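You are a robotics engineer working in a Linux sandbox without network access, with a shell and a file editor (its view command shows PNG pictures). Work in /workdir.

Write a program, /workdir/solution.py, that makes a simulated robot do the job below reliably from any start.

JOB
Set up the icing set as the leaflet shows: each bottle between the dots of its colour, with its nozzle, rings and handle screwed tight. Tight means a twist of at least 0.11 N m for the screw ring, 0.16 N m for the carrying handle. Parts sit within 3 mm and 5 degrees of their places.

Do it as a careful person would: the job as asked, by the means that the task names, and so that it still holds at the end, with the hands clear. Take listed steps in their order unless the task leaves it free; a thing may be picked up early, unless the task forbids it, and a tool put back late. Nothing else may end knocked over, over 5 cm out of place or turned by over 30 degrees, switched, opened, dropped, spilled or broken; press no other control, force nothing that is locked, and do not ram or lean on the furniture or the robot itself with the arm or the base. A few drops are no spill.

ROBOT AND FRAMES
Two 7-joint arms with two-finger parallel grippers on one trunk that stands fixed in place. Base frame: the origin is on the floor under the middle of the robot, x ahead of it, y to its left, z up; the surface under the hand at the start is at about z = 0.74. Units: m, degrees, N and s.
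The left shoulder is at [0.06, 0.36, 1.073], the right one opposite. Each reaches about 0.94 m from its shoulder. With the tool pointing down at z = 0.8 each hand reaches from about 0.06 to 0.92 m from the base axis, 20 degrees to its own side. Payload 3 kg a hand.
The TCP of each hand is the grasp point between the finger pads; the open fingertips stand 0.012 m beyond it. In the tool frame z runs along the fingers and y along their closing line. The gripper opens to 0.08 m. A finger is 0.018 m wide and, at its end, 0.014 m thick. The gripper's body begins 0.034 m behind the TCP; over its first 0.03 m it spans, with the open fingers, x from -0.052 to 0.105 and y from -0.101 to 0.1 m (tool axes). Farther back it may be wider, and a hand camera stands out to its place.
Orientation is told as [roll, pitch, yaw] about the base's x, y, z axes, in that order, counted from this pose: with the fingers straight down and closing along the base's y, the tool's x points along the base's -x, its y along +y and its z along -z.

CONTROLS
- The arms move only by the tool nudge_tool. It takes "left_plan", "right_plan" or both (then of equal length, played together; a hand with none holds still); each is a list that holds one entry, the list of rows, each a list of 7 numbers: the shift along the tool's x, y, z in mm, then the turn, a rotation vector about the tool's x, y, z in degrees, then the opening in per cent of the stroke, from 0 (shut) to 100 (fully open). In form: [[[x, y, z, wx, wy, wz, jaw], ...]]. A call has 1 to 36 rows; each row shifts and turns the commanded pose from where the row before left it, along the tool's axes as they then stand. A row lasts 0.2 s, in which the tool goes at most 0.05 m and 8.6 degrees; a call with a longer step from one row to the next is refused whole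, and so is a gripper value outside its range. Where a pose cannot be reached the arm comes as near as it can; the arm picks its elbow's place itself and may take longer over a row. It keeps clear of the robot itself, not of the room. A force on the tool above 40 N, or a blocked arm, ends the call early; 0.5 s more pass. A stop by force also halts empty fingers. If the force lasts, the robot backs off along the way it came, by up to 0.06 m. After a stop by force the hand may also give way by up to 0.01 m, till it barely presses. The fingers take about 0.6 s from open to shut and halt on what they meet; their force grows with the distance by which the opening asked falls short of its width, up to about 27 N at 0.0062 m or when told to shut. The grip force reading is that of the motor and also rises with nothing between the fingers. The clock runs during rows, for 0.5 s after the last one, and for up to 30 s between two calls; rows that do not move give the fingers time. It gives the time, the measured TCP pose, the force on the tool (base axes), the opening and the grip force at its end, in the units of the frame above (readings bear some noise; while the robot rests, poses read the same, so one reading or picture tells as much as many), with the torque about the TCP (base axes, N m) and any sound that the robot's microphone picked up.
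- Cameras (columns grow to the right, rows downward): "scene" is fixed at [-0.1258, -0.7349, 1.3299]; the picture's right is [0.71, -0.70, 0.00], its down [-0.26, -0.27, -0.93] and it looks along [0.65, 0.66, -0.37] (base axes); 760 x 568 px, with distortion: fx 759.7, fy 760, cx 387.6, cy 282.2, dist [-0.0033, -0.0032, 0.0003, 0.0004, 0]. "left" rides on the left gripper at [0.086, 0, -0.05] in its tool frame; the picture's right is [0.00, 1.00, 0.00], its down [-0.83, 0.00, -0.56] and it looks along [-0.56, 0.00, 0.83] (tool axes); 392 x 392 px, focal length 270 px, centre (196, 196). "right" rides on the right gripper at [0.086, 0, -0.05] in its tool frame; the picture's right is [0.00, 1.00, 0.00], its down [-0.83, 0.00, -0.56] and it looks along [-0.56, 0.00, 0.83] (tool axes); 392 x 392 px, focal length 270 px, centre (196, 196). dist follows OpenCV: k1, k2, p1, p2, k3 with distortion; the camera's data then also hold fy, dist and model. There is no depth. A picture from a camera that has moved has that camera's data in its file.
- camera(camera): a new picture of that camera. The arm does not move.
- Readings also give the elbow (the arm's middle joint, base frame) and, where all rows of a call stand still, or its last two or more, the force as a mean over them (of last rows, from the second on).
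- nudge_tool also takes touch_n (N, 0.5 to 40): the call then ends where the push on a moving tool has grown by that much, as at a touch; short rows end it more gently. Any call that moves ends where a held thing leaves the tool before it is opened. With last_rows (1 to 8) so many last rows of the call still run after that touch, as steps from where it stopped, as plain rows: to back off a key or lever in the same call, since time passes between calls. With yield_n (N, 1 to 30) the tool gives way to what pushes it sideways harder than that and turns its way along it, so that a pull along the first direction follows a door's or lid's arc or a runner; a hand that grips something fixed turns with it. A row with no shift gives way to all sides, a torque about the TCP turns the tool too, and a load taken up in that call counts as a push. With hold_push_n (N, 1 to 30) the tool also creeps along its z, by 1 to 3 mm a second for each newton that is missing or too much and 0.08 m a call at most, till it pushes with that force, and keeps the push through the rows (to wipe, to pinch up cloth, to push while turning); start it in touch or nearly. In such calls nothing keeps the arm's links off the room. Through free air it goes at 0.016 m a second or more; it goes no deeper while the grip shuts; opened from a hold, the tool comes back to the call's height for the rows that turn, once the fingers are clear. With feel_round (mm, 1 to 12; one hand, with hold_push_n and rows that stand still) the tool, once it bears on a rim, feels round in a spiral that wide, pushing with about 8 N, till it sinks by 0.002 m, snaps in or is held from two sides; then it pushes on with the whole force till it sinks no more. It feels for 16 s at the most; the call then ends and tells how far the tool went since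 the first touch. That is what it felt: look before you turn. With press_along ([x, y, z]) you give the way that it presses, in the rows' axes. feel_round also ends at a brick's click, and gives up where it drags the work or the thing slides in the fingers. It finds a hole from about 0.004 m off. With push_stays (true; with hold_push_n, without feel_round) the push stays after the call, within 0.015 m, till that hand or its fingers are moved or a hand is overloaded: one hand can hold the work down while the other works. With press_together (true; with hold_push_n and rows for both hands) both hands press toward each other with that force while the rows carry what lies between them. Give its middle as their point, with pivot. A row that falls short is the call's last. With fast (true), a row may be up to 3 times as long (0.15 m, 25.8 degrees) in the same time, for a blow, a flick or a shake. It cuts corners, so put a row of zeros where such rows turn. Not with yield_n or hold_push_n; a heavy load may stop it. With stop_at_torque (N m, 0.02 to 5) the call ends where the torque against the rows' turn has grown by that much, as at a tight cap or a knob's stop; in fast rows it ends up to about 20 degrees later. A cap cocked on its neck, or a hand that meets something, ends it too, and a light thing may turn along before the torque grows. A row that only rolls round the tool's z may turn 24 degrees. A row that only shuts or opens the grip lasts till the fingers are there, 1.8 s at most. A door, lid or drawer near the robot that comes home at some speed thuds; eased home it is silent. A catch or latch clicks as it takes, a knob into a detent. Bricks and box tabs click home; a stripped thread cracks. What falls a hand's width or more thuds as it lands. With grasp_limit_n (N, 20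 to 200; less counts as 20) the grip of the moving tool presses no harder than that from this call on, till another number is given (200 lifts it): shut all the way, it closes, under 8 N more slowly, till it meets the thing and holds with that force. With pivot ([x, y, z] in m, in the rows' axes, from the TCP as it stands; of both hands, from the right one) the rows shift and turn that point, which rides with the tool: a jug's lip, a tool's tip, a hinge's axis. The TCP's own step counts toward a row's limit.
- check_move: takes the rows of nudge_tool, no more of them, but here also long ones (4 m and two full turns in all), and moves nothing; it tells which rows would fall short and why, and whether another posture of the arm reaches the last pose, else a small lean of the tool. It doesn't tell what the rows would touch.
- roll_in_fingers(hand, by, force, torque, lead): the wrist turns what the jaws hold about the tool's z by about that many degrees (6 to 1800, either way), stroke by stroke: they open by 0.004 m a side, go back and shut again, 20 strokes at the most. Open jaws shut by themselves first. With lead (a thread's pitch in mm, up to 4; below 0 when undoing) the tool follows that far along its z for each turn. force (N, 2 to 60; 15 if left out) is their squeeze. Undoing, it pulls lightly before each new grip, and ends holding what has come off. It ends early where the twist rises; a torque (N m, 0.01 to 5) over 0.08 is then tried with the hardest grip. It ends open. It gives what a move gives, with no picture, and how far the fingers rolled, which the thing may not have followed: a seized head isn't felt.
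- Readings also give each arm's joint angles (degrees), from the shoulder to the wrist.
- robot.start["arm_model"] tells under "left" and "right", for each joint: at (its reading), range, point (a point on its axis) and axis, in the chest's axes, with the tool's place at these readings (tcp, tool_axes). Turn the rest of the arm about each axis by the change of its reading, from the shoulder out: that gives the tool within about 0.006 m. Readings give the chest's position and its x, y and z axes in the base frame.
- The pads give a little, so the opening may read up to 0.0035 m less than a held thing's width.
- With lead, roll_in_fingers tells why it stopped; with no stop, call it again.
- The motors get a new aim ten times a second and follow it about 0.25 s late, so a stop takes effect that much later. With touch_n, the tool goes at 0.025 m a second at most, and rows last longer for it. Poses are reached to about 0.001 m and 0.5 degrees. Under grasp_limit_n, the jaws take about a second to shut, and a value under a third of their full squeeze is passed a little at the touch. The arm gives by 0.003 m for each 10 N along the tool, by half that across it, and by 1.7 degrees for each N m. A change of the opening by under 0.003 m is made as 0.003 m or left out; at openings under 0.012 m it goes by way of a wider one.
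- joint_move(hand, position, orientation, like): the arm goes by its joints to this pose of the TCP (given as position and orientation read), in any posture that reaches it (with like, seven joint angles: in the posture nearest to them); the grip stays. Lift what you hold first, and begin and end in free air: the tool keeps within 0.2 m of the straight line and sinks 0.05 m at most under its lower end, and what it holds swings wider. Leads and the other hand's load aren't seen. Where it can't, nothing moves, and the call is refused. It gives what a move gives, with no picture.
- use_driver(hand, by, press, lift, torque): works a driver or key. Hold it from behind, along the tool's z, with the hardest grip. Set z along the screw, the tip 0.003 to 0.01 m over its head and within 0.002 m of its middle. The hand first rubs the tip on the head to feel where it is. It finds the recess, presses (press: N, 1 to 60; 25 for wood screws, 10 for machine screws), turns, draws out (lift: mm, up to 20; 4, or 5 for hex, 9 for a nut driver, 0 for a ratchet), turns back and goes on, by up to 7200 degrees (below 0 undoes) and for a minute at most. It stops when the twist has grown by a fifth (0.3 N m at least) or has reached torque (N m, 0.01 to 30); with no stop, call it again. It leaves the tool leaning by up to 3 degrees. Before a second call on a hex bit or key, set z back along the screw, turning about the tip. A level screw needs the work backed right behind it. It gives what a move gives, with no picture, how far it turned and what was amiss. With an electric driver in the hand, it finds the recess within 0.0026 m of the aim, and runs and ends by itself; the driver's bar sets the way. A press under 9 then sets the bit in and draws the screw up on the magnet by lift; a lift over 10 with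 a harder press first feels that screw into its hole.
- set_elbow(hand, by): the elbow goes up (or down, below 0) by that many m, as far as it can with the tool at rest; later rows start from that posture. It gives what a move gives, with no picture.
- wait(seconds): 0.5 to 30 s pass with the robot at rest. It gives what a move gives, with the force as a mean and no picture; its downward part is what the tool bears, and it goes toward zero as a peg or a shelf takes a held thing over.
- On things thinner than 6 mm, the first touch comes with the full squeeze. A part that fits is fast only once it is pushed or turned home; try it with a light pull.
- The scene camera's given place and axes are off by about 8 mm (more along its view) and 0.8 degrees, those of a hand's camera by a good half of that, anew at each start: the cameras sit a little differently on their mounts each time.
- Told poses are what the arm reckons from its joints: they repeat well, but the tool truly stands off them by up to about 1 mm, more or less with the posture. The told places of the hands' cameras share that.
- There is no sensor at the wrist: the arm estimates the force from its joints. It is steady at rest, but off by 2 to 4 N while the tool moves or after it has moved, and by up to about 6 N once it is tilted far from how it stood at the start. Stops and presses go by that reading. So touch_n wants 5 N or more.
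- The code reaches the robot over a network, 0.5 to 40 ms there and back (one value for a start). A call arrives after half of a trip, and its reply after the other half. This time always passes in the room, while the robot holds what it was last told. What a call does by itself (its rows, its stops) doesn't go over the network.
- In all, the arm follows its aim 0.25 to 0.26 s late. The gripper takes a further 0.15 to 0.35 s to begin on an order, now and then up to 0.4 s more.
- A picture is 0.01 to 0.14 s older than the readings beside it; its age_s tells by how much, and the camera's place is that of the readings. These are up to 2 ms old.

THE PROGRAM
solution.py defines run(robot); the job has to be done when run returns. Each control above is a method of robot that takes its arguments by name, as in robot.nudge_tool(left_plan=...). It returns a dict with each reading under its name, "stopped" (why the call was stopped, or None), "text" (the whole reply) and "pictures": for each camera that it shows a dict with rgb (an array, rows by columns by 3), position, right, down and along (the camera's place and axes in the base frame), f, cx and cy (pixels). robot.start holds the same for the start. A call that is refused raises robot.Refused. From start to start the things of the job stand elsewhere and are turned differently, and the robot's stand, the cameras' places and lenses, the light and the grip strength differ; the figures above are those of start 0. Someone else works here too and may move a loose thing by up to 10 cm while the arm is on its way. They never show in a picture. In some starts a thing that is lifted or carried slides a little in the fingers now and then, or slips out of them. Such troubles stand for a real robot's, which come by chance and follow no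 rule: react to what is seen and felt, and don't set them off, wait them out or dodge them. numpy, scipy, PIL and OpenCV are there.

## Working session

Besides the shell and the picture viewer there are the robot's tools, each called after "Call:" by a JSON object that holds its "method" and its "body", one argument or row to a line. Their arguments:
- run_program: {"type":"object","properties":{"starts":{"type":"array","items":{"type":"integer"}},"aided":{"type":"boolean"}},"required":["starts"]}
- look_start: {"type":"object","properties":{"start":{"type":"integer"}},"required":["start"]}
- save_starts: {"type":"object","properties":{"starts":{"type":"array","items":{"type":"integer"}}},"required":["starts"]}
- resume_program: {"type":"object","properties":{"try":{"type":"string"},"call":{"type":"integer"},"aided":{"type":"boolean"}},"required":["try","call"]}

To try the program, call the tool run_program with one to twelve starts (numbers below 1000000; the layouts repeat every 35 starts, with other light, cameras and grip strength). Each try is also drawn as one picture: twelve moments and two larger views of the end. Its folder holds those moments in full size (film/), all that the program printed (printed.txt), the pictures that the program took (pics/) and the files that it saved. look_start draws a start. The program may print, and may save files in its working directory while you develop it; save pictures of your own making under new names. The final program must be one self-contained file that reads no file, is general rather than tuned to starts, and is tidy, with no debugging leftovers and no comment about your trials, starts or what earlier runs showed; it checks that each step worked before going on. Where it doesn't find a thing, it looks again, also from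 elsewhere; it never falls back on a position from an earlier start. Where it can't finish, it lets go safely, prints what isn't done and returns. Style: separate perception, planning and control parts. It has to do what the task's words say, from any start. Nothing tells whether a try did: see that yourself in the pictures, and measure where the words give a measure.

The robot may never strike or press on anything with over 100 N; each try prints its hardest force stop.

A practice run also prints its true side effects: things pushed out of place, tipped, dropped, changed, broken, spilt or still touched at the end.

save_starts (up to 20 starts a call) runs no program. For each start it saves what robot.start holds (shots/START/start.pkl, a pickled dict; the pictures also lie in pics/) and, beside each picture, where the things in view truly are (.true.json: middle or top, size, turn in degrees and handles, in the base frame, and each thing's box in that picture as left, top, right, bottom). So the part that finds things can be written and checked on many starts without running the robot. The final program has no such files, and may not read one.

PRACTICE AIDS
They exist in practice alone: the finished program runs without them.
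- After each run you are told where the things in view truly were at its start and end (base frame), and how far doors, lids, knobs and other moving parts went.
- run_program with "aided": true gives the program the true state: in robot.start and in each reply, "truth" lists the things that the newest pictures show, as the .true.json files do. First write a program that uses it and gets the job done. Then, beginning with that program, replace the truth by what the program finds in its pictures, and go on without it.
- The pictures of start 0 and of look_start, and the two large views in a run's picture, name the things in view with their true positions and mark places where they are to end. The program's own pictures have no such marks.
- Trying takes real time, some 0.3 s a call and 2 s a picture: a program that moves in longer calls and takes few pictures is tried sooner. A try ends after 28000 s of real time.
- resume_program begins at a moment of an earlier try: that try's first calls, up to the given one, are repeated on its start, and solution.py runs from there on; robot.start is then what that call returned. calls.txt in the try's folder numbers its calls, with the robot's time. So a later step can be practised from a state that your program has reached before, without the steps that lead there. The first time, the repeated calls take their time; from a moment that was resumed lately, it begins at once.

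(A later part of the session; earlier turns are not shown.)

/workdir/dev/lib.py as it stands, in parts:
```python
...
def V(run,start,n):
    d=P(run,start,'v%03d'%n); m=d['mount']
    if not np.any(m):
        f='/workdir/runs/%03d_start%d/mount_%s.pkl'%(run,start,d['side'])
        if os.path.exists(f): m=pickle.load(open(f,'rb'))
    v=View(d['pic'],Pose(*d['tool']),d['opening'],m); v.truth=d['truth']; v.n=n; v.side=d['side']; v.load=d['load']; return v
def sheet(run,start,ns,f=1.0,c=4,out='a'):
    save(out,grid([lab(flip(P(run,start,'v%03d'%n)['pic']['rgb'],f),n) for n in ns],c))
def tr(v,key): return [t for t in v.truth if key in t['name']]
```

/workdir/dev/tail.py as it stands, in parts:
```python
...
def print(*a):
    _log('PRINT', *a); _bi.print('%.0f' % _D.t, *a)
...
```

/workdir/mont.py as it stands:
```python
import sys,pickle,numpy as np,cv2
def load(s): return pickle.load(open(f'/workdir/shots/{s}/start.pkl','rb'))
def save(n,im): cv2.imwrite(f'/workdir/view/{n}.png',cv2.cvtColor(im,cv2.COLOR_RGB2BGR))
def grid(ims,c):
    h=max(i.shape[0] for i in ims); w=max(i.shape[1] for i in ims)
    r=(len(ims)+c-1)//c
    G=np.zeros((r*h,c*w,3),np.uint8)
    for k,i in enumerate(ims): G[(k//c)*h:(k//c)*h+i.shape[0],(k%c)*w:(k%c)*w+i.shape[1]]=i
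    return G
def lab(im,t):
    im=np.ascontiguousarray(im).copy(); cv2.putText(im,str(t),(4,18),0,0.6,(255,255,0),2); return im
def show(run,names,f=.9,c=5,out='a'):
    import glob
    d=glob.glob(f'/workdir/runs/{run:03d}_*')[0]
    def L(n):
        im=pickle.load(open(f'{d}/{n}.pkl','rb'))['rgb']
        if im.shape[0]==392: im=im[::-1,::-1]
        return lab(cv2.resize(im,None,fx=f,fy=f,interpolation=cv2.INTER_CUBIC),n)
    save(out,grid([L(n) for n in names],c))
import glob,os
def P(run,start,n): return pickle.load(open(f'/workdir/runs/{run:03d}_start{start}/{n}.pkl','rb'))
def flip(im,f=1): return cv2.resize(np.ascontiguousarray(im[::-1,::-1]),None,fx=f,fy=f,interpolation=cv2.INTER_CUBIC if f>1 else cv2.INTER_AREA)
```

```bash
cd /workdir && cat > L <<'EOF'
#!/bin/bash
# L run start t0 t1 [width]
awk -v a=${3:-0} -v b=${4:-99999} '$1>=a && $1<=b' /workdir/runs/$(printf %03d $1)_start$2/log.txt | grep -v "  #[0-9]* view" | sed -e 's/ j[-0-9,]* / /' -e "s/'//g" -e 's/, /,/g' -e 's/  */ /g' | cut -c1-${5:-190}
EOF
chmod +x L; ./L 13 1 158 275
```

```text
 158.6 #79 nudge l 6 {touch_n: 6} [0.6219,0.2216,0.8646] [-0.0,2.0,-60.0] F [2.1,-0.5,1.4] op 0.0161 STOP stopped in row 6 (left hand): TOUCH 
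 158.6 INSERTED gold nozzle [0.5,-0.0,0.5]
 159.7 #80 nudge l 1 [0.6219,0.2216,0.8645] [-0.0,2.0,-60.0] F [2.2,-0.4,1.2] op 0.0341 
 161.0 #81 nudge l 4 [0.6228,0.2191,0.9654] [-0.0,2.0,-60.0] F [0.4,-0.8,-1.3] op 0.0341 
 161.0 TRUE gold round nozzle [0.621,0.221,0.861] yaw -80.0 tilt 0 was [0.622,0.22,0.892]
 161.0 refit gold nozzle [24] sup 0.90 seen 0.60 moved [-0.3,1.1,-0.5] at [0.6217,0.2217,0.8616] tilt 0.0 err [0.7,0.7,0.6] tilt 0
 161.0 == seat_nozzle green
 161.0 plan blue nozzle 0.5s (left,cost 0.32,{height: 0.0225,angle: 0,width: 0.0164,opening: 0.034,short: 0.0},[0.678,-0.024,0.77],[0.65,0.0,45.83,48.79],[0.535,0.26,0.864],[0.4,0.0,28.79,48
 164.1 #83 nudge l 9 [0.6778,-0.0234,0.8697] [0.0,0.0,-81.0] F [0.8,-0.5,-0.6] op 0.0502 
 164.1 refit rack [25] sup 0.99 seen 0.97 moved [0.7,0.9,0.3] at [0.6772,-0.0514,0.7541] tilt 0.1 err [1.2,-0.4,1.1] tilt 0
 164.1 refit ring [25] sup 0.90 seen 1.00 moved [-0.2,0.8,0.8] at [0.5967,-0.0372,0.7472] tilt 0.0 err [0.7,-0.2,0.2] tilt 0
 164.1 refit silver nozzle [25] sup 0.86 seen 0.62 moved [0.4,1.4,-0.1] at [0.6768,-0.0776,0.768] tilt 0.0 err [0.8,-1.6,1.0] tilt 0
 164.1 refit blue nozzle [25] sup 0.70 seen 0.62 moved [0.4,0.2,-0.0] at [0.6783,-0.0236,0.768] tilt 0.1 err [1.3,-2.6,1.0] tilt 0
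 164.1 -- grasp blue nozzle
 165.5 #85 nudge l 3 [0.6783,-0.0231,0.8098] [0.0,0.0,-81.0] F [1.9,-0.2,2.7] op 0.0341 
 168.8 #86 nudge l 14 {touch_n: 12} [0.6784,-0.0229,0.771] [0.0,0.0,-81.0] F [-0.1,-0.8,0.1] op 0.0341 
 169.9 #87 nudge l 1 [0.6784,-0.0229,0.7712] [0.0,0.0,-81.0] F [0.2,-0.7,0.4] op 0.0164 
 171.1 #88 nudge l 3 [0.6783,-0.0234,0.8006] [0.0,0.0,-81.0] F [0.1,0.0,-0.6] op 0.0164 
 171.1 -- insert
 171.6 #89 nudge l 18 [0.6783,-0.0233,0.8029] [0.0,0.0,-81.0] F [1.0,0.2,-0.3] op 0.0 STOP stopped in row 1 (left hand): the held thing left the tool; the commanded pose is now the measured 
 171.6 PRINT Setback: stopped in row 1 (left hand): the held thing left the tool; the commanded pose is now the measured one.
 172.8 #90 nudge l 1 [0.6783,-0.0234,0.8028] [0.0,0.0,-81.0] F [1.2,0.1,-0.4] op 0.0341 
 174.1 #91 nudge l 4 [0.6782,-0.0233,0.9028] [0.0,0.0,-81.0] F [2.8,-0.5,-0.7] op 0.0341 
 174.1 == seat_nozzle green
 174.1 == search blue nozzle
 177.1 #92 nudge l 12 [0.6653,-0.0228,0.9749] [-0.0,19.0,-7.0] F [-0.1,0.3,-0.2] op 0.0798 
 179.8 #94 nudge l 10 [0.6731,-0.0119,0.9745] [0.0,19.0,-67.0] F [-0.3,-0.3,-0.1] op 0.0798 
 179.8 refit rack [26,27] sup 0.87 seen 0.97 moved [0.7,1.3,-0.5] at [0.6772,-0.051,0.7532] tilt 0.2 err [1.2,0.0,0.2] tilt 0
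 179.8 refit handle [26,27] sup 0.79 seen 0.87 moved [-0.9,-0.1,-1.0] at [0.675,-0.1361,0.823] tilt 0.0 err [-0.0,-2.1,-1.0] tilt 0
 179.8 refit ring [26,27] sup 0.80 seen 1.00 moved [-0.0,0.6,-1.0] at [0.5688,0.0719,0.7456] tilt 0.1 err [-0.2,0.9,-1.4] tilt 0
 179.8 refit ring [26,27] sup 0.95 seen 1.00 moved [1.3,1.8,-0.0] at [0.476,-0.0162,0.7471] tilt 0.0 err [1.0,1.8,0.1] tilt 0
 179.8 refit ring [26,27] sup 0.86 seen 1.00 moved [-1.1,1.0,-0.8] at [0.5958,-0.037,0.7456] tilt 0.0 err [-0.2,0.0,-1.4] tilt 0
 179.8 refit silver nozzle [26,27] sup 0.75 seen 0.57 moved [-0.2,2.6,-0.2] at [0.6762,-0.0764,0.7679] tilt 0.0 err [0.2,-0.4,0.9] tilt 0
 179.8 find blue nozzle [26,27] 0.1s | 0.88 at [0.6781,-0.0213,0.7679] tilt 0.0 err [0.1,0.7,0.9] tilt 0 | 0.88 at [0.6781,-0.0212,0.7679] tilt 0.0 err [0.1,0.8,0.9] tilt 0
 179.8 plan blue nozzle 0.4s (left,cost 0.32,{height: 0.0225,angle: 0,width: 0.0164,opening: 0.034,short: 0.0},[0.678,-0.021,0.77],[0.65,-0.01,45.65,47.44],[0.535,0.26,0.864],[0.4,0.0,28.79,
 182.2 #96 nudge l 5 [0.6778,-0.0213,0.8699] [-0.0,0.0,-79.0] F [0.9,0.9,1.0] op 0.0497 
 182.2 refit rack [28] sup 0.99 seen 0.97 moved [0.6,1.0,0.2] at [0.6771,-0.0513,0.7539] tilt 0.1 err [1.1,-0.3,0.9] tilt 0
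 182.2 refit ring [28] sup 0.93 seen 1.00 moved [-0.2,1.0,0.7] at [0.5967,-0.037,0.7472] tilt 0.0 err [0.7,0.0,0.2] tilt 0
 182.2 refit silver nozzle [28] sup 0.90 seen 0.61 moved [0.4,1.7,-0.1] at [0.6768,-0.0773,0.768] tilt 0.0 err [0.8,-1.3,1.0] tilt 0
 182.2 refit blue nozzle [28] sup 0.71 seen 0.64 moved [0.5,-1.9,0.1] at [0.6786,-0.0232,0.768] tilt 0.1 err [0.6,-1.2,1.0] tilt 0
 182.2 -- grasp blue nozzle
 183.5 #98 nudge l 3 [0.6789,-0.0229,0.8104] [0.0,0.0,-79.0] F [-0.2,-1.3,1.1] op 0.0338 
 186.8 #99 nudge l 14 {touch_n: 12} [0.6791,-0.0236,0.7697] [0.0,-0.0,-79.0] F [0.3,0.4,2.9] op 0.0338 
 188.0 #100 nudge l 1 [0.6791,-0.0236,0.7696] [0.0,-0.0,-79.0] F [0.4,0.5,2.8] op 0.0164 
 189.1 #101 nudge l 3 [0.6791,-0.0238,0.7997] [0.0,-0.0,-79.0] F [2.0,1.4,-0.9] op 0.0164 
 189.1 -- insert
 193.4 #102 nudge l 18 [0.5349,0.2599,0.8925] [0.0,-0.0,-60.0] F [2.2,-2.1,0.4] op 0.0164 
 193.4 TRUE blue leaf nozzle [0.534,0.262,0.891] yaw -75.0 tilt 0 was [0.678,-0.022,0.767]
 193.4 held blue nozzle 29 sup 0.52 base moved [0.3,0.4,-0.8] turn [-0.0,-1.3,-0.0] at [0.5347,0.2612,0.8916] tilt 1.5 err [0.7,-0.8,0.6] tilt 0
 193.4 refit green bottle [29] sup 0.80 seen 0.83 moved [-0.6,0.8,0.2] at [0.5342,0.2604,0.7999] tilt 0.1 err [0.2,0.4,0.9] tilt 0 yaw 0.6
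 194.8 #104 nudge l 3 [0.5349,0.2589,0.8744] [0.0,1.0,-60.0] F [0.8,-0.9,0.4] op 0.0164 
 196.5 #105 nudge l 6 {touch_n: 6} [0.5353,0.259,0.8636] [0.0,1.0,-60.0] F [2.0,-1.1,1.7] op 0.0164 STOP stopped in row 6 (left hand): TOUCH 
 196.5 INSERTED blue nozzle [0.8,-0.1,0.5]
 197.7 #106 nudge l 1 [0.5352,0.2589,0.8636] [0.0,1.0,-60.0] F [1.8,-0.6,1.6] op 0.0343 
 199.0 #107 nudge l 4 [0.5363,0.2572,0.9636] [0.0,1.0,-60.0] F [-0.7,0.4,-0.4] op 0.0343 
 199.0 TRUE blue leaf nozzle [0.534,0.261,0.861] yaw -75.0 tilt 0 was [0.534,0.262,0.891]
 199.0 refit blue nozzle [30] sup 0.68 seen 0.61 moved [0.2,-0.3,-0.0] at [0.5345,0.26,0.8622] tilt 0.0 err [0.5,-1.0,1.2] tilt 0
 199.0 == seat_nozzle chocolate
 199.0 plan silver nozzle 3.0s (left,cost 1.96,{height: 0.02362,angle: -14,width: 0.0164,opening: 0.034,short: 0.0},[0.676,-0.079,0.771],[0.65,-18.44,39.25,69.44],[0.545,0.163,0.864],[0.49,-
 204.9 #109 nudge l 11 [0.6761,-0.0547,0.8661] [-0.0,-13.0,-90.0] F [-0.3,0.6,0.5] op 0.0502 
 204.9 refit ring [31] sup 0.84 seen 1.00 moved [0.3,0.8,0.9] at [0.5972,-0.0372,0.7473] tilt 0.1 err [1.2,-0.2,0.3] tilt 0
 204.9 refit silver nozzle [31] sup 0.78 seen 0.61 moved [0.6,1.1,0.0] at [0.677,-0.0779,0.7681] tilt 0.0 err [1.0,-1.9,1.1] tilt 0
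 204.9 -- grasp silver nozzle
 206.2 #111 nudge l 3 [0.6768,-0.0682,0.8095] [0.0,-14.0,-90.0] F [-0.4,2.2,1.5] op 0.0343 
 209.5 #112 nudge l 14 {touch_n: 12} [0.6767,-0.078,0.7716] [0.0,-14.0,-90.0] F [0.4,1.6,0.0] op 0.0343 
 210.7 #113 nudge l 1 [0.6768,-0.0778,0.7715] [0.0,-14.0,-90.0] F [-0.1,1.6,0.7] op 0.0164 
 211.8 #114 nudge l 3 [0.6769,-0.0773,0.8016] [0.0,-14.0,-90.0] F [0.5,-0.5,0.4] op 0.0164 
 211.8 -- insert
 218.1 #115 nudge l 27 [0.5447,0.1637,0.8935] [0.0,-14.0,170.0] F [0.6,-0.5,0.8] op 0.0164 
 218.1 TRUE silver star nozzle [0.546,0.163,0.89] yaw 169.0 tilt 0 was [0.676,-0.076,0.767]
 218.1 held silver nozzle 32 sup 0.54 base moved [-1.4,0.4,1.2] turn [-0.6,-1.1,0.4] at [0.5433,0.1638,0.8893] tilt 1.5 err [-2.7,0.8,-0.7] tilt 0
 218.1 refit chocolate bottle [32] sup 0.87 seen 0.81 moved [-0.5,0.8,0.7] at [0.5445,0.1644,0.7996] tilt 0.2 err [0.5,0.4,0.6] tilt 0 yaw 1.3
 219.2 #117 nudge l 2 [0.545,0.164,0.8782] [-1.0,-13.0,170.0] F [1.0,-0.9,1.7] op 0.0164 
 220.6 #118 nudge l 6 {touch_n: 6} [0.5454,0.1647,0.8721] [-1.0,-13.0,170.0] F [1.7,-0.6,1.7] op 0.0164 STOP stopped in row 4 (left hand): TOUCH 
 220.6 TOUCH silver nozzle [-0.2,0.5,5.9]
 226.1 #119 nudge l 4 {hold_push_n: 8,feel_round: 4} [0.5432,0.1654,0.8651] [-0.0,-13.0,170.0] F [0.6,1.1,0.1] op 0.0164 STOP stopped in row 4 (left hand): it sank and bears again,or is held
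 226.1 INSERTED silver nozzle [-2.6,1.1,-1.1]
 227.2 #120 nudge l 1 [0.5432,0.1653,0.8651] [-0.0,-13.0,170.0] F [0.6,1.1,-0.1] op 0.0346 
 228.5 #121 nudge l 4 [0.5652,0.1605,0.963] [-0.0,-13.0,170.0] F [0.4,-0.1,0.1] op 0.0346 
 228.5 TRUE silver star nozzle [0.544,0.165,0.861] yaw 168.0 tilt 0 was [0.546,0.163,0.89]
 228.5 refit silver nozzle [33] sup 0.75 seen 0.60 moved [-0.4,0.3,0.3] at [0.544,0.1646,0.8622] tilt 0.0 err [0.0,-0.4,1.2] tilt 0
 228.5 == screw_ring pink
 228.5 plan ring 0.5s (left,cost 2.05,{height: 0.015,angle: 0,width: 0.0332,opening: 0.047,short: 0.0},[0.569,0.071,0.755],[0.51,0.1,25.41,-108.63],[0.622,0.221,0.863],[0.49,0.0,35.96,46.07]
 236.8 #123 nudge l 36 [0.5695,0.0744,0.9621] [0.0,-0.0,69.0] F [0.9,1.8,1.3] op 0.0504 
 238.8 #124 nudge l 7 [0.5688,0.0715,0.8547] [-0.0,0.0,79.0] F [1.0,0.6,1.5] op 0.0504 
 238.8 refit ring [34] sup 0.87 seen 1.00 moved [0.5,-1.6,0.7] at [0.5694,0.0698,0.7473] tilt 0.0 err [0.4,-1.2,0.3] tilt 0
 238.8 -- grasp ring
 240.0 #126 nudge l 3 [0.5695,0.0697,0.7945] [0.0,-0.0,79.0] F [2.0,-0.4,1.8] op 0.0476 
 243.4 #127 nudge l 14 {touch_n: 12} [0.5698,0.0704,0.756] [0.0,-0.0,79.0] F [0.4,-1.6,1.9] op 0.0476 
 245.0 #128 nudge l 1 [0.5697,0.0704,0.756] [0.0,-0.0,79.0] F [0.2,-1.6,1.7] op 0.0325 
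 246.2 #129 nudge l 3 [0.5699,0.0702,0.7862] [0.0,-0.0,79.0] F [1.5,0.0,1.4] op 0.0325 
 246.2 -- insert
 247.6 #130 nudge l 33 [0.5699,0.07,0.8737] [-0.0,-0.0,79.0] F [0.0,-0.5,-0.9] op 0.0 STOP stopped in row 5 (left hand): the held thing left the tool; the commanded pose is now the measured 
 247.6 PRINT Setback: stopped in row 5 (left hand): the held thing left the tool; the commanded pose is now the measured one.
 249.0 #131 nudge l 1 [0.5699,0.0699,0.8735] [-0.0,-0.0,79.0] F [0.0,-0.4,-0.6] op 0.0473 
 250.3 #132 nudge l 4 [0.5695,0.0698,0.9736] [-0.0,-0.0,79.0] F [2.1,-1.5,-2.1] op 0.0473 
 250.3 == screw_ring pink
 250.3 plan ring 0.2s (left,cost 0.10,{height: 0.015,angle: 0,width: 0.0332,opening: 0.047,short: 0.0},[0.597,-0.038,0.754],[0.59,0.04,35.69,-5.24],[0.622,0.221,0.863],[0.49,0.0,35.96,46.07]
 254.5 #133 nudge l 17 [0.5967,-0.0377,0.8542] [0.0,0.0,-32.0] F [-0.7,-0.5,1.0] op 0.0502 
 254.5 refit ring [35] sup 0.92 seen 1.00 moved [-0.9,1.1,0.5] at [0.596,-0.0369,0.7469] tilt 0.1 err [-0.0,0.1,-0.1] tilt 0
 254.5 -- grasp ring
 255.7 #135 nudge l 3 [0.5951,-0.0372,0.7946] [0.0,0.0,-32.0] F [1.2,1.3,2.5] op 0.0473 
 259.0 #136 nudge l 14 {touch_n: 12} [0.5962,-0.0378,0.7672] [0.0,-0.0,-32.0] F [0.3,-0.5,5.8] op 0.0473 STOP stopped in row 13 (left hand): TOUCH 
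 259.0 PRINT Setback: the fingers met something on the way to the ring.
 259.7 #137 nudge l 1 [0.596,-0.0373,0.7675] [0.0,-0.0,-32.0] F [0.5,-0.3,5.3] op 0.0471 
 261.1 #138 nudge l 4 [0.5953,-0.0367,0.8665] [-0.0,-0.0,-32.0] F [1.2,-1.2,1.1] op 0.0473 
 261.1 == screw_ring pink
 261.1 plan ring 0.2s (left,cost 0.08,{height: 0.015,angle: 0,width: 0.0332,opening: 0.047,short: 0.0},[0.596,-0.037,0.755],[0.59,0.03,35.7,3.81],[0.622,0.221,0.863],[0.49,0.0,35.96,46.07])
 262.4 #139 nudge l 3 [0.5956,-0.0365,0.8545] [-1.0,0.0,-40.0] F [0.5,-0.1,1.4] op 0.0502 
 262.4 refit rack [36] sup 0.98 seen 0.83 moved [1.1,0.8,-0.1] at [0.6776,-0.0514,0.7537] tilt 0.3 err [1.6,-0.4,0.7] tilt 0
 262.4 refit ring [36] sup 0.92 seen 1.00 moved [0.1,-0.4,0.5] at [0.596,-0.0373,0.7474] tilt 0.1 err [0.0,-0.3,0.4] tilt 0
 262.4 -- grasp ring
 263.7 #141 nudge l 3 [0.5957,-0.0369,0.7952] [0.0,-0.0,-40.0] F [0.0,1.4,0.1] op 0.0473 
 267.1 #142 nudge l 14 {touch_n: 12} [0.5958,-0.037,0.7547] [0.0,-0.0,-40.0] F [1.5,0.0,1.5] op 0.0473 
 268.7 #143 nudge l 1 [0.5958,-0.037,0.7547] [0.0,-0.0,-40.0] F [1.5,0.0,1.4] op 0.0328 
 269.9 #144 nudge l 3 [0.5957,-0.0366,0.7842] [0.0,-0.0,-40.0] F [2.8,-0.6,-0.9] op 0.0328 
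 269.9 -- insert
 274.8 #145 nudge l 21 [0.6223,0.2212,0.9086] [-0.0,-0.0,-60.0] F [1.5,-0.3,1.9] op 0.0328 
 274.8 held ring 37 sup 0.73 base moved [-1.8,0.2,1.1] turn [-0.0,0.1,0.1] at [0.6235,0.2194,0.9002] tilt 0.3 err [0.5,-0.6,-0.8] tilt 0
 274.8 refit pink bottle [37] sup 0.56 seen 0.29 moved [0.5,-0.0,0.2] at [0.6224,0.2208,0.8] tilt 0.4 err [0.4,-0.2,1.0] tilt 0 yaw -0.6
```

```bash
cd /workdir && ./L 13 1 274 474 | awk 'NR<=75'; cd dev; python -c "
from lib import *
sheet(13,1,[35,36,37,38,41,42,43],1.0)
for n in (35,36,42,43): print(tr(V(13,1,n),'ring'))
"
```

```text
 274.8 #145 nudge l 21 [0.6223,0.2212,0.9086] [-0.0,-0.0,-60.0] F [1.5,-0.3,1.9] op 0.0328 
 274.8 held ring 37 sup 0.73 base moved [-1.8,0.2,1.1] turn [-0.0,0.1,0.1] at [0.6235,0.2194,0.9002] tilt 0.3 err [0.5,-0.6,-0.8] tilt 0
 274.8 refit pink bottle [37] sup 0.56 seen 0.29 moved [0.5,-0.0,0.2] at [0.6224,0.2208,0.8] tilt 0.4 err [0.4,-0.2,1.0] tilt 0 yaw -0.6
 275.7 #147 nudge l 1 [0.6214,0.2225,0.9029] [-0.0,-0.0,-60.0] F [0.5,0.2,1.1] op 0.0328 
 279.6 #148 nudge l 15 {touch_n: 6} [0.6215,0.2223,0.8595] [-0.0,-0.0,-60.0] F [0.1,-1.8,0.6] op 0.0328 STOP stopped in row 15 (left hand): TOUCH 
 279.6 INSERTED ring [0.3,0.0,-3.8]
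 279.6 == screw
 280.7 #149 nudge l 1 [0.6211,0.2226,0.8596] [-0.0,-0.0,-60.0] F [1.1,-1.5,-0.1] op 0.0468 
 281.5 #150 nudge l 1 [0.6222,0.2205,0.8598] [-0.0,-0.0,-60.0] F [0.8,-0.5,-1.1] op 0.0468 
 324.9 #151 roll_ l {by: 720,force: 15,torque: 0.24,lead: 3.0} [0.6224,0.2204,0.8532] [-1.0,0.0,120.0] F [0.6,-0.4,1.6] op 0.0507 {fingers rolled: 720.0,strokes: 5}
 347.4 #152 roll_ l {by: 720,force: 15,torque: 0.24,lead: 3.0} [0.6228,0.2204,0.8527] [0.0,-0.0,-78.0] F [1.1,0.8,0.3] op 0.0502 STOP the twist at the wrist rose to the torque asked for {fin
 360.6 #153 roll_ l {by: 120,force: 15,torque: 0.24,lead: 3.0} [0.6226,0.22,0.8528] [0.0,-0.0,-90.0] F [0.3,-0.3,1.4] op 0.0507 STOP the twist at the wrist rose to the torque asked for {fing
 361.9 #154 nudge l 1 [0.6226,0.22,0.8528] [0.0,-0.0,-90.0] F [0.1,-0.3,1.4] op 0.0465 
 363.2 #155 nudge l 4 [0.622,0.2201,0.9532] [0.0,-0.0,-90.0] F [0.0,-0.5,1.2] op 0.0465 
 363.2 refit ring [38] sup 0.64 seen 0.74 moved [0.5,1.3,1.7] at [0.6229,0.2219,0.8485] tilt 0.1 err [-0.1,1.9,2.5] tilt 0
 363.2 == screw_ring green
 363.2 plan ring 0.2s (left,cost 0.95,{height: 0.015,angle: 0,width: 0.0332,opening: 0.047,short: 0.0},[0.475,-0.018,0.755],[0.49,-0.02,22.75,47.76],[0.534,0.26,0.863],[0.4,-0.0,28.55,48.12]
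 365.8 #157 nudge l 9 [0.4748,-0.0182,0.8555] [0.0,0.0,-90.0] F [1.0,1.2,1.3] op 0.0497 
 365.8 refit ring [39] sup 0.85 seen 1.00 moved [1.1,1.1,0.7] at [0.4758,-0.0169,0.7479] tilt 0.0 err [0.8,1.1,0.9] tilt 0
 365.8 -- grasp ring
 367.1 #159 nudge l 3 [0.4761,-0.017,0.7962] [0.0,0.0,-90.0] F [2.7,0.7,2.7] op 0.0465 
 370.4 #160 nudge l 14 {touch_n: 12} [0.4761,-0.0179,0.7554] [0.0,0.0,-90.0] F [1.4,-0.9,0.9] op 0.0465 
 372.1 #161 nudge l 1 [0.476,-0.0179,0.7554] [0.0,0.0,-90.0] F [1.4,-0.8,0.9] op 0.032 
 373.2 #162 nudge l 3 [0.476,-0.017,0.785] [-0.0,0.0,-90.0] F [2.3,-1.0,-1.1] op 0.032 
 373.2 -- insert
 378.3 #163 nudge l 22 [0.5347,0.2593,0.9083] [-0.0,0.0,-60.0] F [0.5,-0.4,1.0] op 0.032 
 378.3 held ring 40 sup 0.70 base moved [-1.5,-0.3,1.2] turn [0.1,0.5,0.0] at [0.5347,0.2586,0.8995] tilt 0.9 err [-0.3,-0.4,-0.5] tilt 0
 378.3 refit green bottle [40] sup 0.83 seen 0.37 moved [-0.4,-0.1,0.2] at [0.5338,0.2602,0.8001] tilt 0.2 err [-0.2,0.2,1.1] tilt 0 yaw 0.4
 379.3 #165 nudge l 1 [0.5341,0.2611,0.9035] [0.0,-0.0,-60.0] F [0.3,0.3,-1.0] op 0.032 
 383.2 #166 nudge l 15 {touch_n: 6} [0.5344,0.26,0.8601] [-0.0,-0.0,-60.0] F [1.4,-1.2,0.4] op 0.032 STOP stopped in row 15 (left hand): TOUCH 
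 383.2 INSERTED ring [0.6,-0.7,-3.7]
 383.2 == screw
 384.3 #167 nudge l 1 [0.5344,0.26,0.8601] [-0.0,-0.0,-60.0] F [1.4,-1.1,0.8] op 0.0471 
 385.1 #168 nudge l 1 [0.5344,0.26,0.8601] [-0.0,-0.0,-60.0] F [1.5,-0.9,0.8] op 0.0471 
 429.1 #169 roll_ l {by: 720,force: 15,torque: 0.24,lead: 3.0} [0.5345,0.2608,0.8537] [-0.0,-0.0,120.0] F [0.9,0.7,0.4] op 0.0502 {fingers rolled: 720.0,strokes: 5}
 451.5 #170 roll_ l {by: 720,force: 15,torque: 0.24,lead: 3.0} [0.5344,0.2611,0.8534] [-0.0,0.0,-78.0] F [-0.4,0.1,0.0] op 0.0494 STOP the twist at the wrist rose to the torque asked for {fi
 464.4 #171 roll_ l {by: 120,force: 15,torque: 0.24,lead: 3.0} [0.5341,0.2609,0.8535] [-0.0,0.0,-87.0] F [-0.4,-1.5,0.1] op 0.0504 STOP the twist at the wrist rose to the torque asked for {f
 465.6 #172 nudge l 1 [0.5341,0.2609,0.8535] [-0.0,0.0,-87.0] F [-0.4,-1.6,0.1] op 0.0476 
 467.0 #173 nudge l 4 [0.5347,0.2601,0.9538] [-0.0,0.0,-87.0] F [-0.3,0.4,0.9] op 0.0476 
 467.0 refit ring [41] sup 0.69 seen 0.69 moved [0.9,0.4,-0.9] at [0.5347,0.2604,0.8462] tilt 0.2 err [0.7,0.4,0.2] tilt 0
 467.0 == screw_ring chocolate
 467.0 == search ring
 470.3 #175 nudge l 13 [0.5575,0.0703,0.974] [0.0,19.0,-5.0] F [2.0,1.4,-1.0] op 0.0801 
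 472.9 #177 nudge l 10 [0.5645,0.0806,0.9747] [-0.0,19.0,-65.0] F [-0.3,-2.0,0.5] op 0.0801 
 472.9 refit rack [42,43] sup 0.87 seen 0.89 moved [0.6,0.3,-0.6] at [0.6771,-0.052,0.7531] tilt 0.2 err [1.1,-1.0,0.1] tilt 0
 472.9 find ring [42,43] 2.3s | 0.67 at [0.6108,0.0143,0.7491] tilt 179.9 err [-0.2,0.3,2.1] tilt 180 | 0.60 at [0.612,0.0133,0.7527] tilt 82.6 err [1.0,-0.7,5.7] tilt 180
 472.9 plan ring 0.0s None
 472.9 plan ring 0.1s None
 472.9 plan ring 0.1s None
 472.9 -- relay ring
 472.9 PRINT Setback: no way was found to take the ring.
 472.9 == screw_ring chocolate
 472.9 plan ring 0.0s None
 472.9 plan ring 0.1s None
 472.9 plan ring 0.1s None
 472.9 -- relay ring
 472.9 PRINT Setback: no way was found to take the ring.
 472.9 == screw_ring chocolate
 472.9 plan ring 0.0s None
 472.9 plan ring 0.1s None
 472.9 plan ring 0.1s None
 472.9 -- relay ring
 472.9 PRINT Setback: no way was found to take the ring.
 472.9 == screw_ring chocolate
 472.9 plan ring 0.0s None
 472.9 plan ring 0.0s None
 472.9 plan ring 0.0s None
 472.9 -- relay ring
 472.9 PRINT Setback: no way was found to take the ring.
 472.9 == screw_ring chocolate
 472.9 plan ring 0.0s None
 472.9 plan ring 0.1s None
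 472.9 plan ring 0.0s None
 472.9 -- relay ring
 472.9 PRINT Setback: no way was found to take the ring.
[{'name': 'screw ring', 'centre': [0.611, 0.014, 0.747], 'size': [0.034, 0.032, 0.014], 'yaw': 158.0, 'tilt': 180, 'foot_top_z': [0.74, 0.755]}, {'name': 'screw ring', 'centre': [0.475, -0.018, 0.747], 'size': [0.034, 0.032, 0.014], 'yaw': -88.0, 'tilt': 0, 'foot_top_z': [0.74, 0.754]}, {'name': 'screw ring', 'centre': [0.596, -0.037, 0.747], 'size': [0.034, 0.032, 0.014], 'yaw': -70.0, 'tilt': 0, 'foot_top_z': [0.74, 0.754]}]
[{'name': 'screw ring', 'centre': [0.611, 0.014, 0.747], 'size': [0.034, 0.032, 0.014], 'yaw': 158.0, 'tilt': 180, 'foot_top_z': [0.74, 0.754]}, {'name': 'screw ring', 'centre': [0.475, -0.018, 0.747], 'size': [0.034, 0.032, 0.014], 'yaw': -88.0, 'tilt': 0, 'foot_top_z': [0.74, 0.754]}, {'name': 'screw ring', 'centre': [0.596, -0.037, 0.747], 'size': [0.034, 0.032, 0.014], 'yaw': -70.0, 'tilt': 0, 'foot_top_z': [0.74, 0.754]}]
[{'name': 'screw ring', 'centre': [0.611, 0.014, 0.747], 'size': [0.034, 0.032, 0.014], 'yaw': 158.0, 'tilt': 180, 'foot_top_z': [0.74, 0.754]}, {'name': 'screw ring', 'centre': [0.534, 0.26, 0.846], 'size': [0.034, 0.032, 0.014], 'yaw': -75.0, 'tilt': 0, 'foot_top_z': [0.839, 0.853]}, {'name': 'screw ring', 'centre': [0.623, 0.22, 0.846], 'size': [0.034, 0.032, 0.014], 'yaw': -105.0, 'tilt': 0, 'foot_top_z': [0.839, 0.853]}]
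[{'name': 'screw ring', 'centre': [0.611, 0.014, 0.747], 'size': [0.034, 0.032, 0.014], 'yaw': 158.0, 'tilt': 180, 'foot_top_z': [0.74, 0.754]}, {'name': 'screw ring', 'centre': [0.534, 0.26, 0.846], 'size': [0.034, 0.032, 0.014], 'yaw': -75.0, 'tilt': 0, 'foot_top_z': [0.839, 0.853]}, {'name': 'screw ring', 'centre': [0.623, 0.22, 0.846], 'size': [0.034, 0.032, 0.014], 'yaw': -105.0, 'tilt': 0, 'foot_top_z': [0.839, 0.853]}]
```

View /workdir/view/a.png

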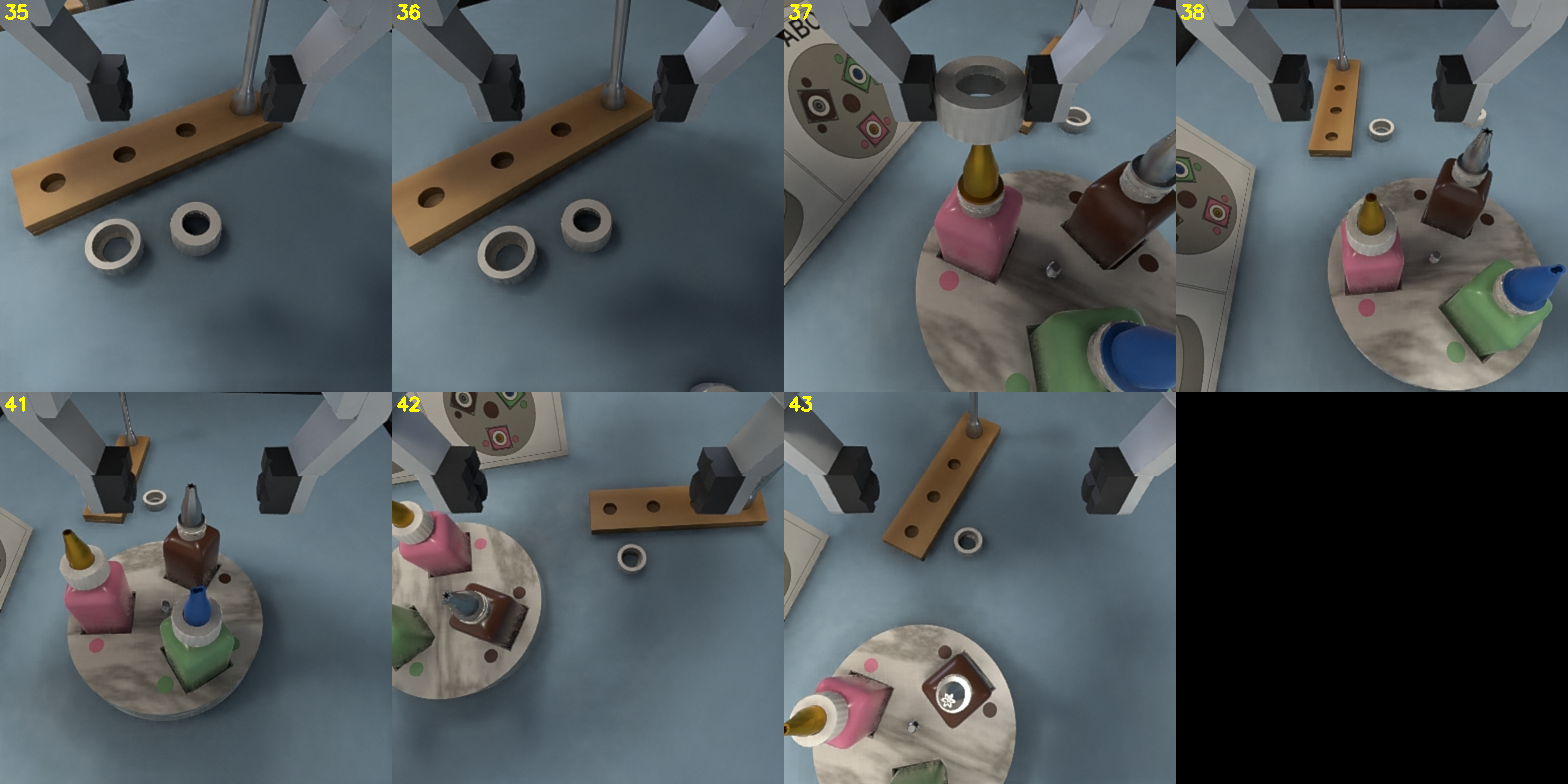

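```bash
cd /workdir && ./L 13 5 143 172; echo; ./L 13 3 560 720 | grep -v "refit rack"; grep -h "TOUCH [a-z]\|INSERTED" runs/013_start[235]/log.txt | tr '\n' ';' | sed 's/  */ /g'
```

```text
 143.1 #76 nudge r 1 [0.6787,0.1211,0.862] [0.0,-6.0,80.0] F [0.7,-0.3,-0.6] op 0.0343 
 144.5 #77 nudge r 4 [0.6773,0.1098,0.9618] [0.0,-7.0,80.0] F [-0.2,-0.5,-0.5] op 0.0343 
 144.5 TRUE gold round nozzle [0.679,0.122,0.861] yaw -64.0 tilt 0 was [0.678,0.122,0.892]
 144.5 refit gold nozzle [23] sup 0.96 seen 0.58 moved [-0.5,-0.8,-0.4] at [0.6794,0.1207,0.861] tilt 0.0 err [0.4,-1.3,0.0] tilt 0
 144.5 == seat_nozzle green
 144.5 plan blue nozzle 0.1s (right,cost 0.04,{height: 0.0225,angle: 0,width: 0.0164,opening: 0.034,short: 0.0},[0.784,-0.137,0.768],[0.68,0.01,51.46,-23.02],[0.585,0.141,0.864],[0.64,-0.0,5
 147.2 #79 nudge r 9 [0.784,-0.1369,0.8679] [0.0,0.0,40.0] F [0.6,0.5,-1.2] op 0.0503 
 147.2 refit ring [24] sup 0.80 seen 1.00 moved [0.5,-0.3,1.5] at [0.7011,-0.1381,0.7468] tilt 0.1 err [0.1,-1.1,-0.2] tilt 0
 147.2 refit silver nozzle [24] sup 0.73 seen 0.61 moved [0.5,0.1,0.1] at [0.7858,-0.1922,0.7664] tilt 0.0 err [1.8,-1.2,-0.6] tilt 0
 147.2 refit blue nozzle [24] sup 0.76 seen 0.63 moved [1.4,1.5,0.1] at [0.7851,-0.1359,0.7665] tilt 0.1 err [2.1,0.1,-0.5] tilt 0
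 147.2 -- grasp blue nozzle
 149.1 #81 nudge r 3 [0.7847,-0.1356,0.8086] [0.0,0.0,40.0] F [0.3,-0.3,-0.8] op 0.0343 
 152.4 #82 nudge r 14 {touch_n: 12} [0.7852,-0.1357,0.7679] [-0.0,0.0,40.0] F [-0.2,0.1,0.4] op 0.0343 
 153.5 #83 nudge r 1 [0.7851,-0.1358,0.7677] [0.0,0.0,40.0] F [-0.2,0.1,0.0] op 0.022 
 153.5 PRINT Setback: the fingers did not close on the blue nozzle.
 154.4 #84 nudge r 1 [0.7851,-0.1358,0.7677] [0.0,0.0,40.0] F [0.1,0.0,0.1] op 0.034 
 155.8 #85 nudge r 4 [0.7847,-0.1359,0.8677] [0.0,0.0,40.0] F [0.3,0.2,-1.0] op 0.034 
 155.8 == seat_nozzle green
 155.8 plan blue nozzle 0.1s (right,cost 0.05,{height: 0.0225,angle: 0,width: 0.0164,opening: 0.034,short: 0.0},[0.785,-0.136,0.769],[0.68,0.07,51.97,-22.94],[0.585,0.141,0.864],[0.64,-0.0,5
 157.2 #86 nudge r 1 [0.7847,-0.1358,0.8677] [0.0,0.0,40.0] F [0.3,0.2,-1.1] op 0.05 
 157.2 refit ring [25] sup 0.79 seen 1.00 moved [0.5,-0.2,1.4] at [0.7011,-0.138,0.7467] tilt 0.2 err [0.1,-1.0,-0.3] tilt 0
 157.2 refit silver nozzle [25] sup 0.67 seen 0.59 moved [0.6,0.0,0.1] at [0.7859,-0.1924,0.7664] tilt 0.0 err [1.9,-1.4,-0.6] tilt 0
 157.2 refit blue nozzle [25] sup 0.74 seen 0.63 moved [1.1,0.7,0.1] at [0.7862,-0.1352,0.7666] tilt 0.1 err [2.2,0.8,-0.4] tilt 0
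 157.2 -- grasp blue nozzle
 158.5 #88 nudge r 3 [0.7869,-0.1352,0.8088] [-0.0,0.0,40.0] F [-0.4,-0.2,-0.8] op 0.034 
 161.8 #89 nudge r 14 {touch_n: 12} [0.7862,-0.1353,0.7677] [0.0,0.0,40.0] F [0.2,0.9,-0.5] op 0.034 
 163.0 #90 nudge r 1 [0.7865,-0.1352,0.7684] [0.0,0.0,40.0] F [0.2,0.1,1.6] op 0.0163 
 164.1 #91 nudge r 3 [0.7864,-0.135,0.7976] [0.0,0.0,40.0] F [0.5,-0.3,0.3] op 0.0163 
 164.1 -- insert
 168.6 #92 nudge r 19 [0.586,0.142,0.8935] [0.0,0.0,90.0] F [-0.9,0.1,-1.2] op 0.0163 
 168.6 TRUE blue leaf nozzle [0.585,0.14,0.893] yaw -45.0 tilt 0 was [0.784,-0.136,0.767]
 168.6 held blue nozzle 26 sup 0.61 base moved [1.5,0.5,-1.8] turn [0.1,1.6,-0.0] at [0.5855,0.1409,0.8934] tilt 1.6 err [0.5,0.9,0.4] tilt 0
 168.6 refit green bottle [26] sup 0.87 seen 0.82 moved [1.2,0.1,-1.0] at [0.5861,0.1416,0.7988] tilt 0.1 err [0.1,-0.4,-0.2] tilt 0 yaw 0.4
 169.9 #94 nudge r 3 [0.5876,0.1432,0.8737] [-0.0,-2.0,90.0] F [0.0,-2.0,-0.4] op 0.0163 
 171.8 #95 nudge r 6 {touch_n: 6} [0.5865,0.1431,0.8627] [-0.0,-2.0,90.0] F [-1.0,-0.2,0.5] op 0.0163 STOP stopped in row 6 (right hand): TOUCH 
 171.8 INSERTED blue nozzle [-0.1,0.3,1.5]

 561.9 #176 nudge r 7 {touch_n: 6} [0.4601,-0.0006,0.8418] [2.0,81.0,112.0] F [-1.6,1.7,1.3] op 0.0094 STOP stopped in row 7 (right hand): TOUCH 
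 563.0 #177 nudge r 1 [0.4601,-0.0006,0.8418] [2.0,81.0,112.0] F [-1.7,2.0,1.1] op 0.0283 
 564.4 #178 nudge r 4 [0.4258,0.0928,0.8571] [2.0,81.0,112.0] F [-1.9,3.1,-1.0] op 0.0283 
 564.4 plan handle 0.1s (left,cost 0.09,{height: 0.131,angle: 0,width: 0.0307,opening: 0.05,short: 0.0},[0.459,-0.0,0.871],[0.45,0.0,33.56,48.11],[0.62,0.168,0.911],[0.51,0.0,42.8,41.07])
 569.1 #179 nudge r 20 [0.3419,-0.4702,1.0808] [-0.0,-0.0,0.0] F [0.0,1.4,-0.7] op 0.0283 
 572.5 #180 nudge l 14 [0.4577,-0.0019,0.9711] [0.0,0.0,-90.0] F [-0.7,0.0,-1.2] op 0.0503 
 572.5 TRUE carrying handle [0.459,-0.001,0.81] yaw 103.0 tilt 0 was [0.459,0.001,0.838]
 572.5 refit handle [43] sup 0.72 seen 1.00 moved [0.2,0.3,-1.2] at [0.4597,-0.0002,0.8088] tilt 0.1 err [0.7,0.8,-1.2] tilt 0
 572.5 -- grasp handle
 573.8 #182 nudge l 3 [0.4579,-0.0014,0.9101] [0.0,0.0,-90.0] F [-0.7,1.7,0.3] op 0.0503 
 577.1 #183 nudge l 14 {touch_n: 12} [0.4581,-0.0005,0.8694] [0.0,0.0,-90.0] F [1.5,1.4,-0.7] op 0.0503 
 578.7 #184 nudge l 1 [0.4579,-0.0005,0.8694] [-0.0,0.0,-90.0] F [1.7,1.5,-0.8] op 0.0307 
 579.9 #185 nudge l 3 [0.4579,-0.0005,0.8995] [-0.0,0.0,-90.0] F [0.7,0.3,-4.2] op 0.0306 
 579.9 -- insert
 584.8 #186 nudge l 21 [0.6198,0.1666,0.9315] [0.0,-0.0,-60.0] F [-0.3,1.2,-2.3] op 0.0306 
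 584.8 TRUE carrying handle [0.621,0.166,0.872] yaw 133.0 tilt 1 was [0.459,-0.001,0.81]
 584.8 held handle 44 sup 0.86 base moved [-0.2,1.6,-0.5] turn [-0.7,0.5,-0.0] at [0.6211,0.1664,0.8714] tilt 0.9 err [0.1,0.4,-0.6] tilt 1
 584.8 caddy sup 0.87 seen 0.42 [-0.3,0.2,0.2] [0.6198,0.1681,0.7402] turn 0.1
 585.8 #188 nudge l 1 [0.6184,0.1665,0.9241] [0.0,-0.0,-60.0] F [1.1,0.3,-1.7] op 0.0306 
 587.7 #189 nudge l 6 {touch_n: 6} [0.6197,0.1673,0.9093] [0.0,-0.0,-60.0] F [2.7,0.4,-2.9] op 0.0307 STOP stopped in row 6 (left hand): TOUCH 
 587.7 INSERTED handle [1.9,-0.2,-1.0]
 587.7 == screw
 588.8 #190 nudge l 1 [0.6186,0.1671,0.91] [-0.0,0.0,-60.0] F [-0.7,0.1,-2.2] op 0.0497 
 589.5 #191 nudge l 1 [0.6206,0.1672,0.9097] [-0.0,0.0,-60.0] F [-0.7,0.3,-1.6] op 0.0497 
 633.2 #192 roll_ l {by: 720,force: 15,torque: 0.27,lead: 1.25} [0.6196,0.1671,0.9084] [-0.0,0.0,119.0] F [0.8,0.9,-1.2] op 0.0478 {fingers rolled: 720.0,strokes: 5}
 694.4 #193 roll_ l {by: 720,force: 15,torque: 0.27,lead: 1.25} [0.6197,0.1669,0.9077] [-0.0,1.0,177.0] F [0.6,1.2,-1.8] op 0.0476 STOP the twist at the wrist rose to the torque asked for {f
 707.4 #194 roll_ l {by: 120,force: 15,torque: 0.27,lead: 1.25} [0.62,0.1669,0.9081] [-0.0,1.0,174.0] F [-0.2,0.7,-1.8] op 0.0476 STOP the twist at the wrist rose to the torque asked for {fi
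 708.6 #195 nudge l 1 [0.62,0.1669,0.9081] [-0.0,1.0,174.0] F [-0.2,0.6,-1.8] op 0.0506 
 709.9 #196 nudge l 4 [0.6181,0.1669,1.0078] [-0.0,1.0,174.0] F [1.1,0.1,-2.3] op 0.0506 
 709.9 TRUE carrying handle [0.62,0.167,0.845] yaw 133.0 tilt 0 was [0.621,0.166,0.872]
 709.9 refit handle [45] sup 0.91 seen 0.79 moved [-1.1,1.0,-3.6] at [0.6187,0.169,0.8416] tilt 0.1 err [-1.3,2.0,-3.4] tilt 0
 716.0 #198 nudge l 27 [0.3397,0.4703,1.0802] [-0.0,-0.0,-0.0] F [-0.2,-0.3,-1.6] op 0.0506 
 716.0 PRINT The icing set is assembled.
 68.0 TOUCH pink bottle [0.3, -0.2, 24.5]; 71.5 INSERTED pink bottle [-0.4, 0.1, 0.8]; 98.7 INSERTED green bottle [1.0, 0.4, 1.3]; 122.6 INSERTED chocolate bottle [0.2, 0.5, 0.6]; 148.3 INSERTED gold nozzle [-0.4, 0.6, 1.2]; 167.1 INSERTED blue nozzle [0.3, 0.7, 0.8]; 198.4 INSERTED silver nozzle [-0.7, -0.8, -0.1]; 223.9 INSERTED ring [0.5, 0.1, -1.5]; 327.5 INSERTED ring [0.2, -0.6, -2.7]; 437.4 INSERTED ring [-0.7, 0.7, -3.6]; 541.7 INSERTED handle [0.1, -0.2, -0.4]; 84.3 INSERTED pink bottle [-0.1, -0.4, -0.2]; 104.5 INSERTED green bottle [0.1, 0.4, 1.0]; 123.9 INSERTED chocolate bottle [-0.9, -0.3, 0.1]; 147.3 INSERTED gold nozzle [0.1, 0.0, 0.8]; 174.7 INSERTED blue nozzle [0.1, 0.2, 1.1]; 200.5 INSERTED silver nozzle [0.5, 0.5, 1.5]; 221.7 INSERTED ring [-0.0, -0.5, -3.4]; 332.4 INSERTED ring [-0.1, -0.1, -3.5]; 437.4 INSERTED ring [0.4, 0.3, -1.0]; 587.7 INSERTED handle [1.9, -0.2, -1.0]; 73.0 INSERTED pink bottle [0.5, -0.3, 0.4]; 91.7 INSERTED green bottle [0.2, -0.1, 1.0]; 114.3 INSERTED chocolate bottle [0.1, -0.3, 0.6]; 142.0 INSERTED gold nozzle [-0.3, -0.5, -2.6]; 171.8 INSERTED blue nozzle [-0.1, 0.3, 1.5]; 200.5 TOUCH silver nozzle [0.1, 0.4, 5.8]; 207.4 INSERTED silver nozzle [0.7, 3.3, -1.4]; 236.4 INSERTED ring [0.2, -0.2, -1.5]; 347.7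 INSERTED ring [-0.6, 0.6, -3.1]; 461.1 INSERTED ring [-0.5, -0.5, -1.3]; 570.1 INSERTED handle [-0.6, -0.1, -0.6];
```

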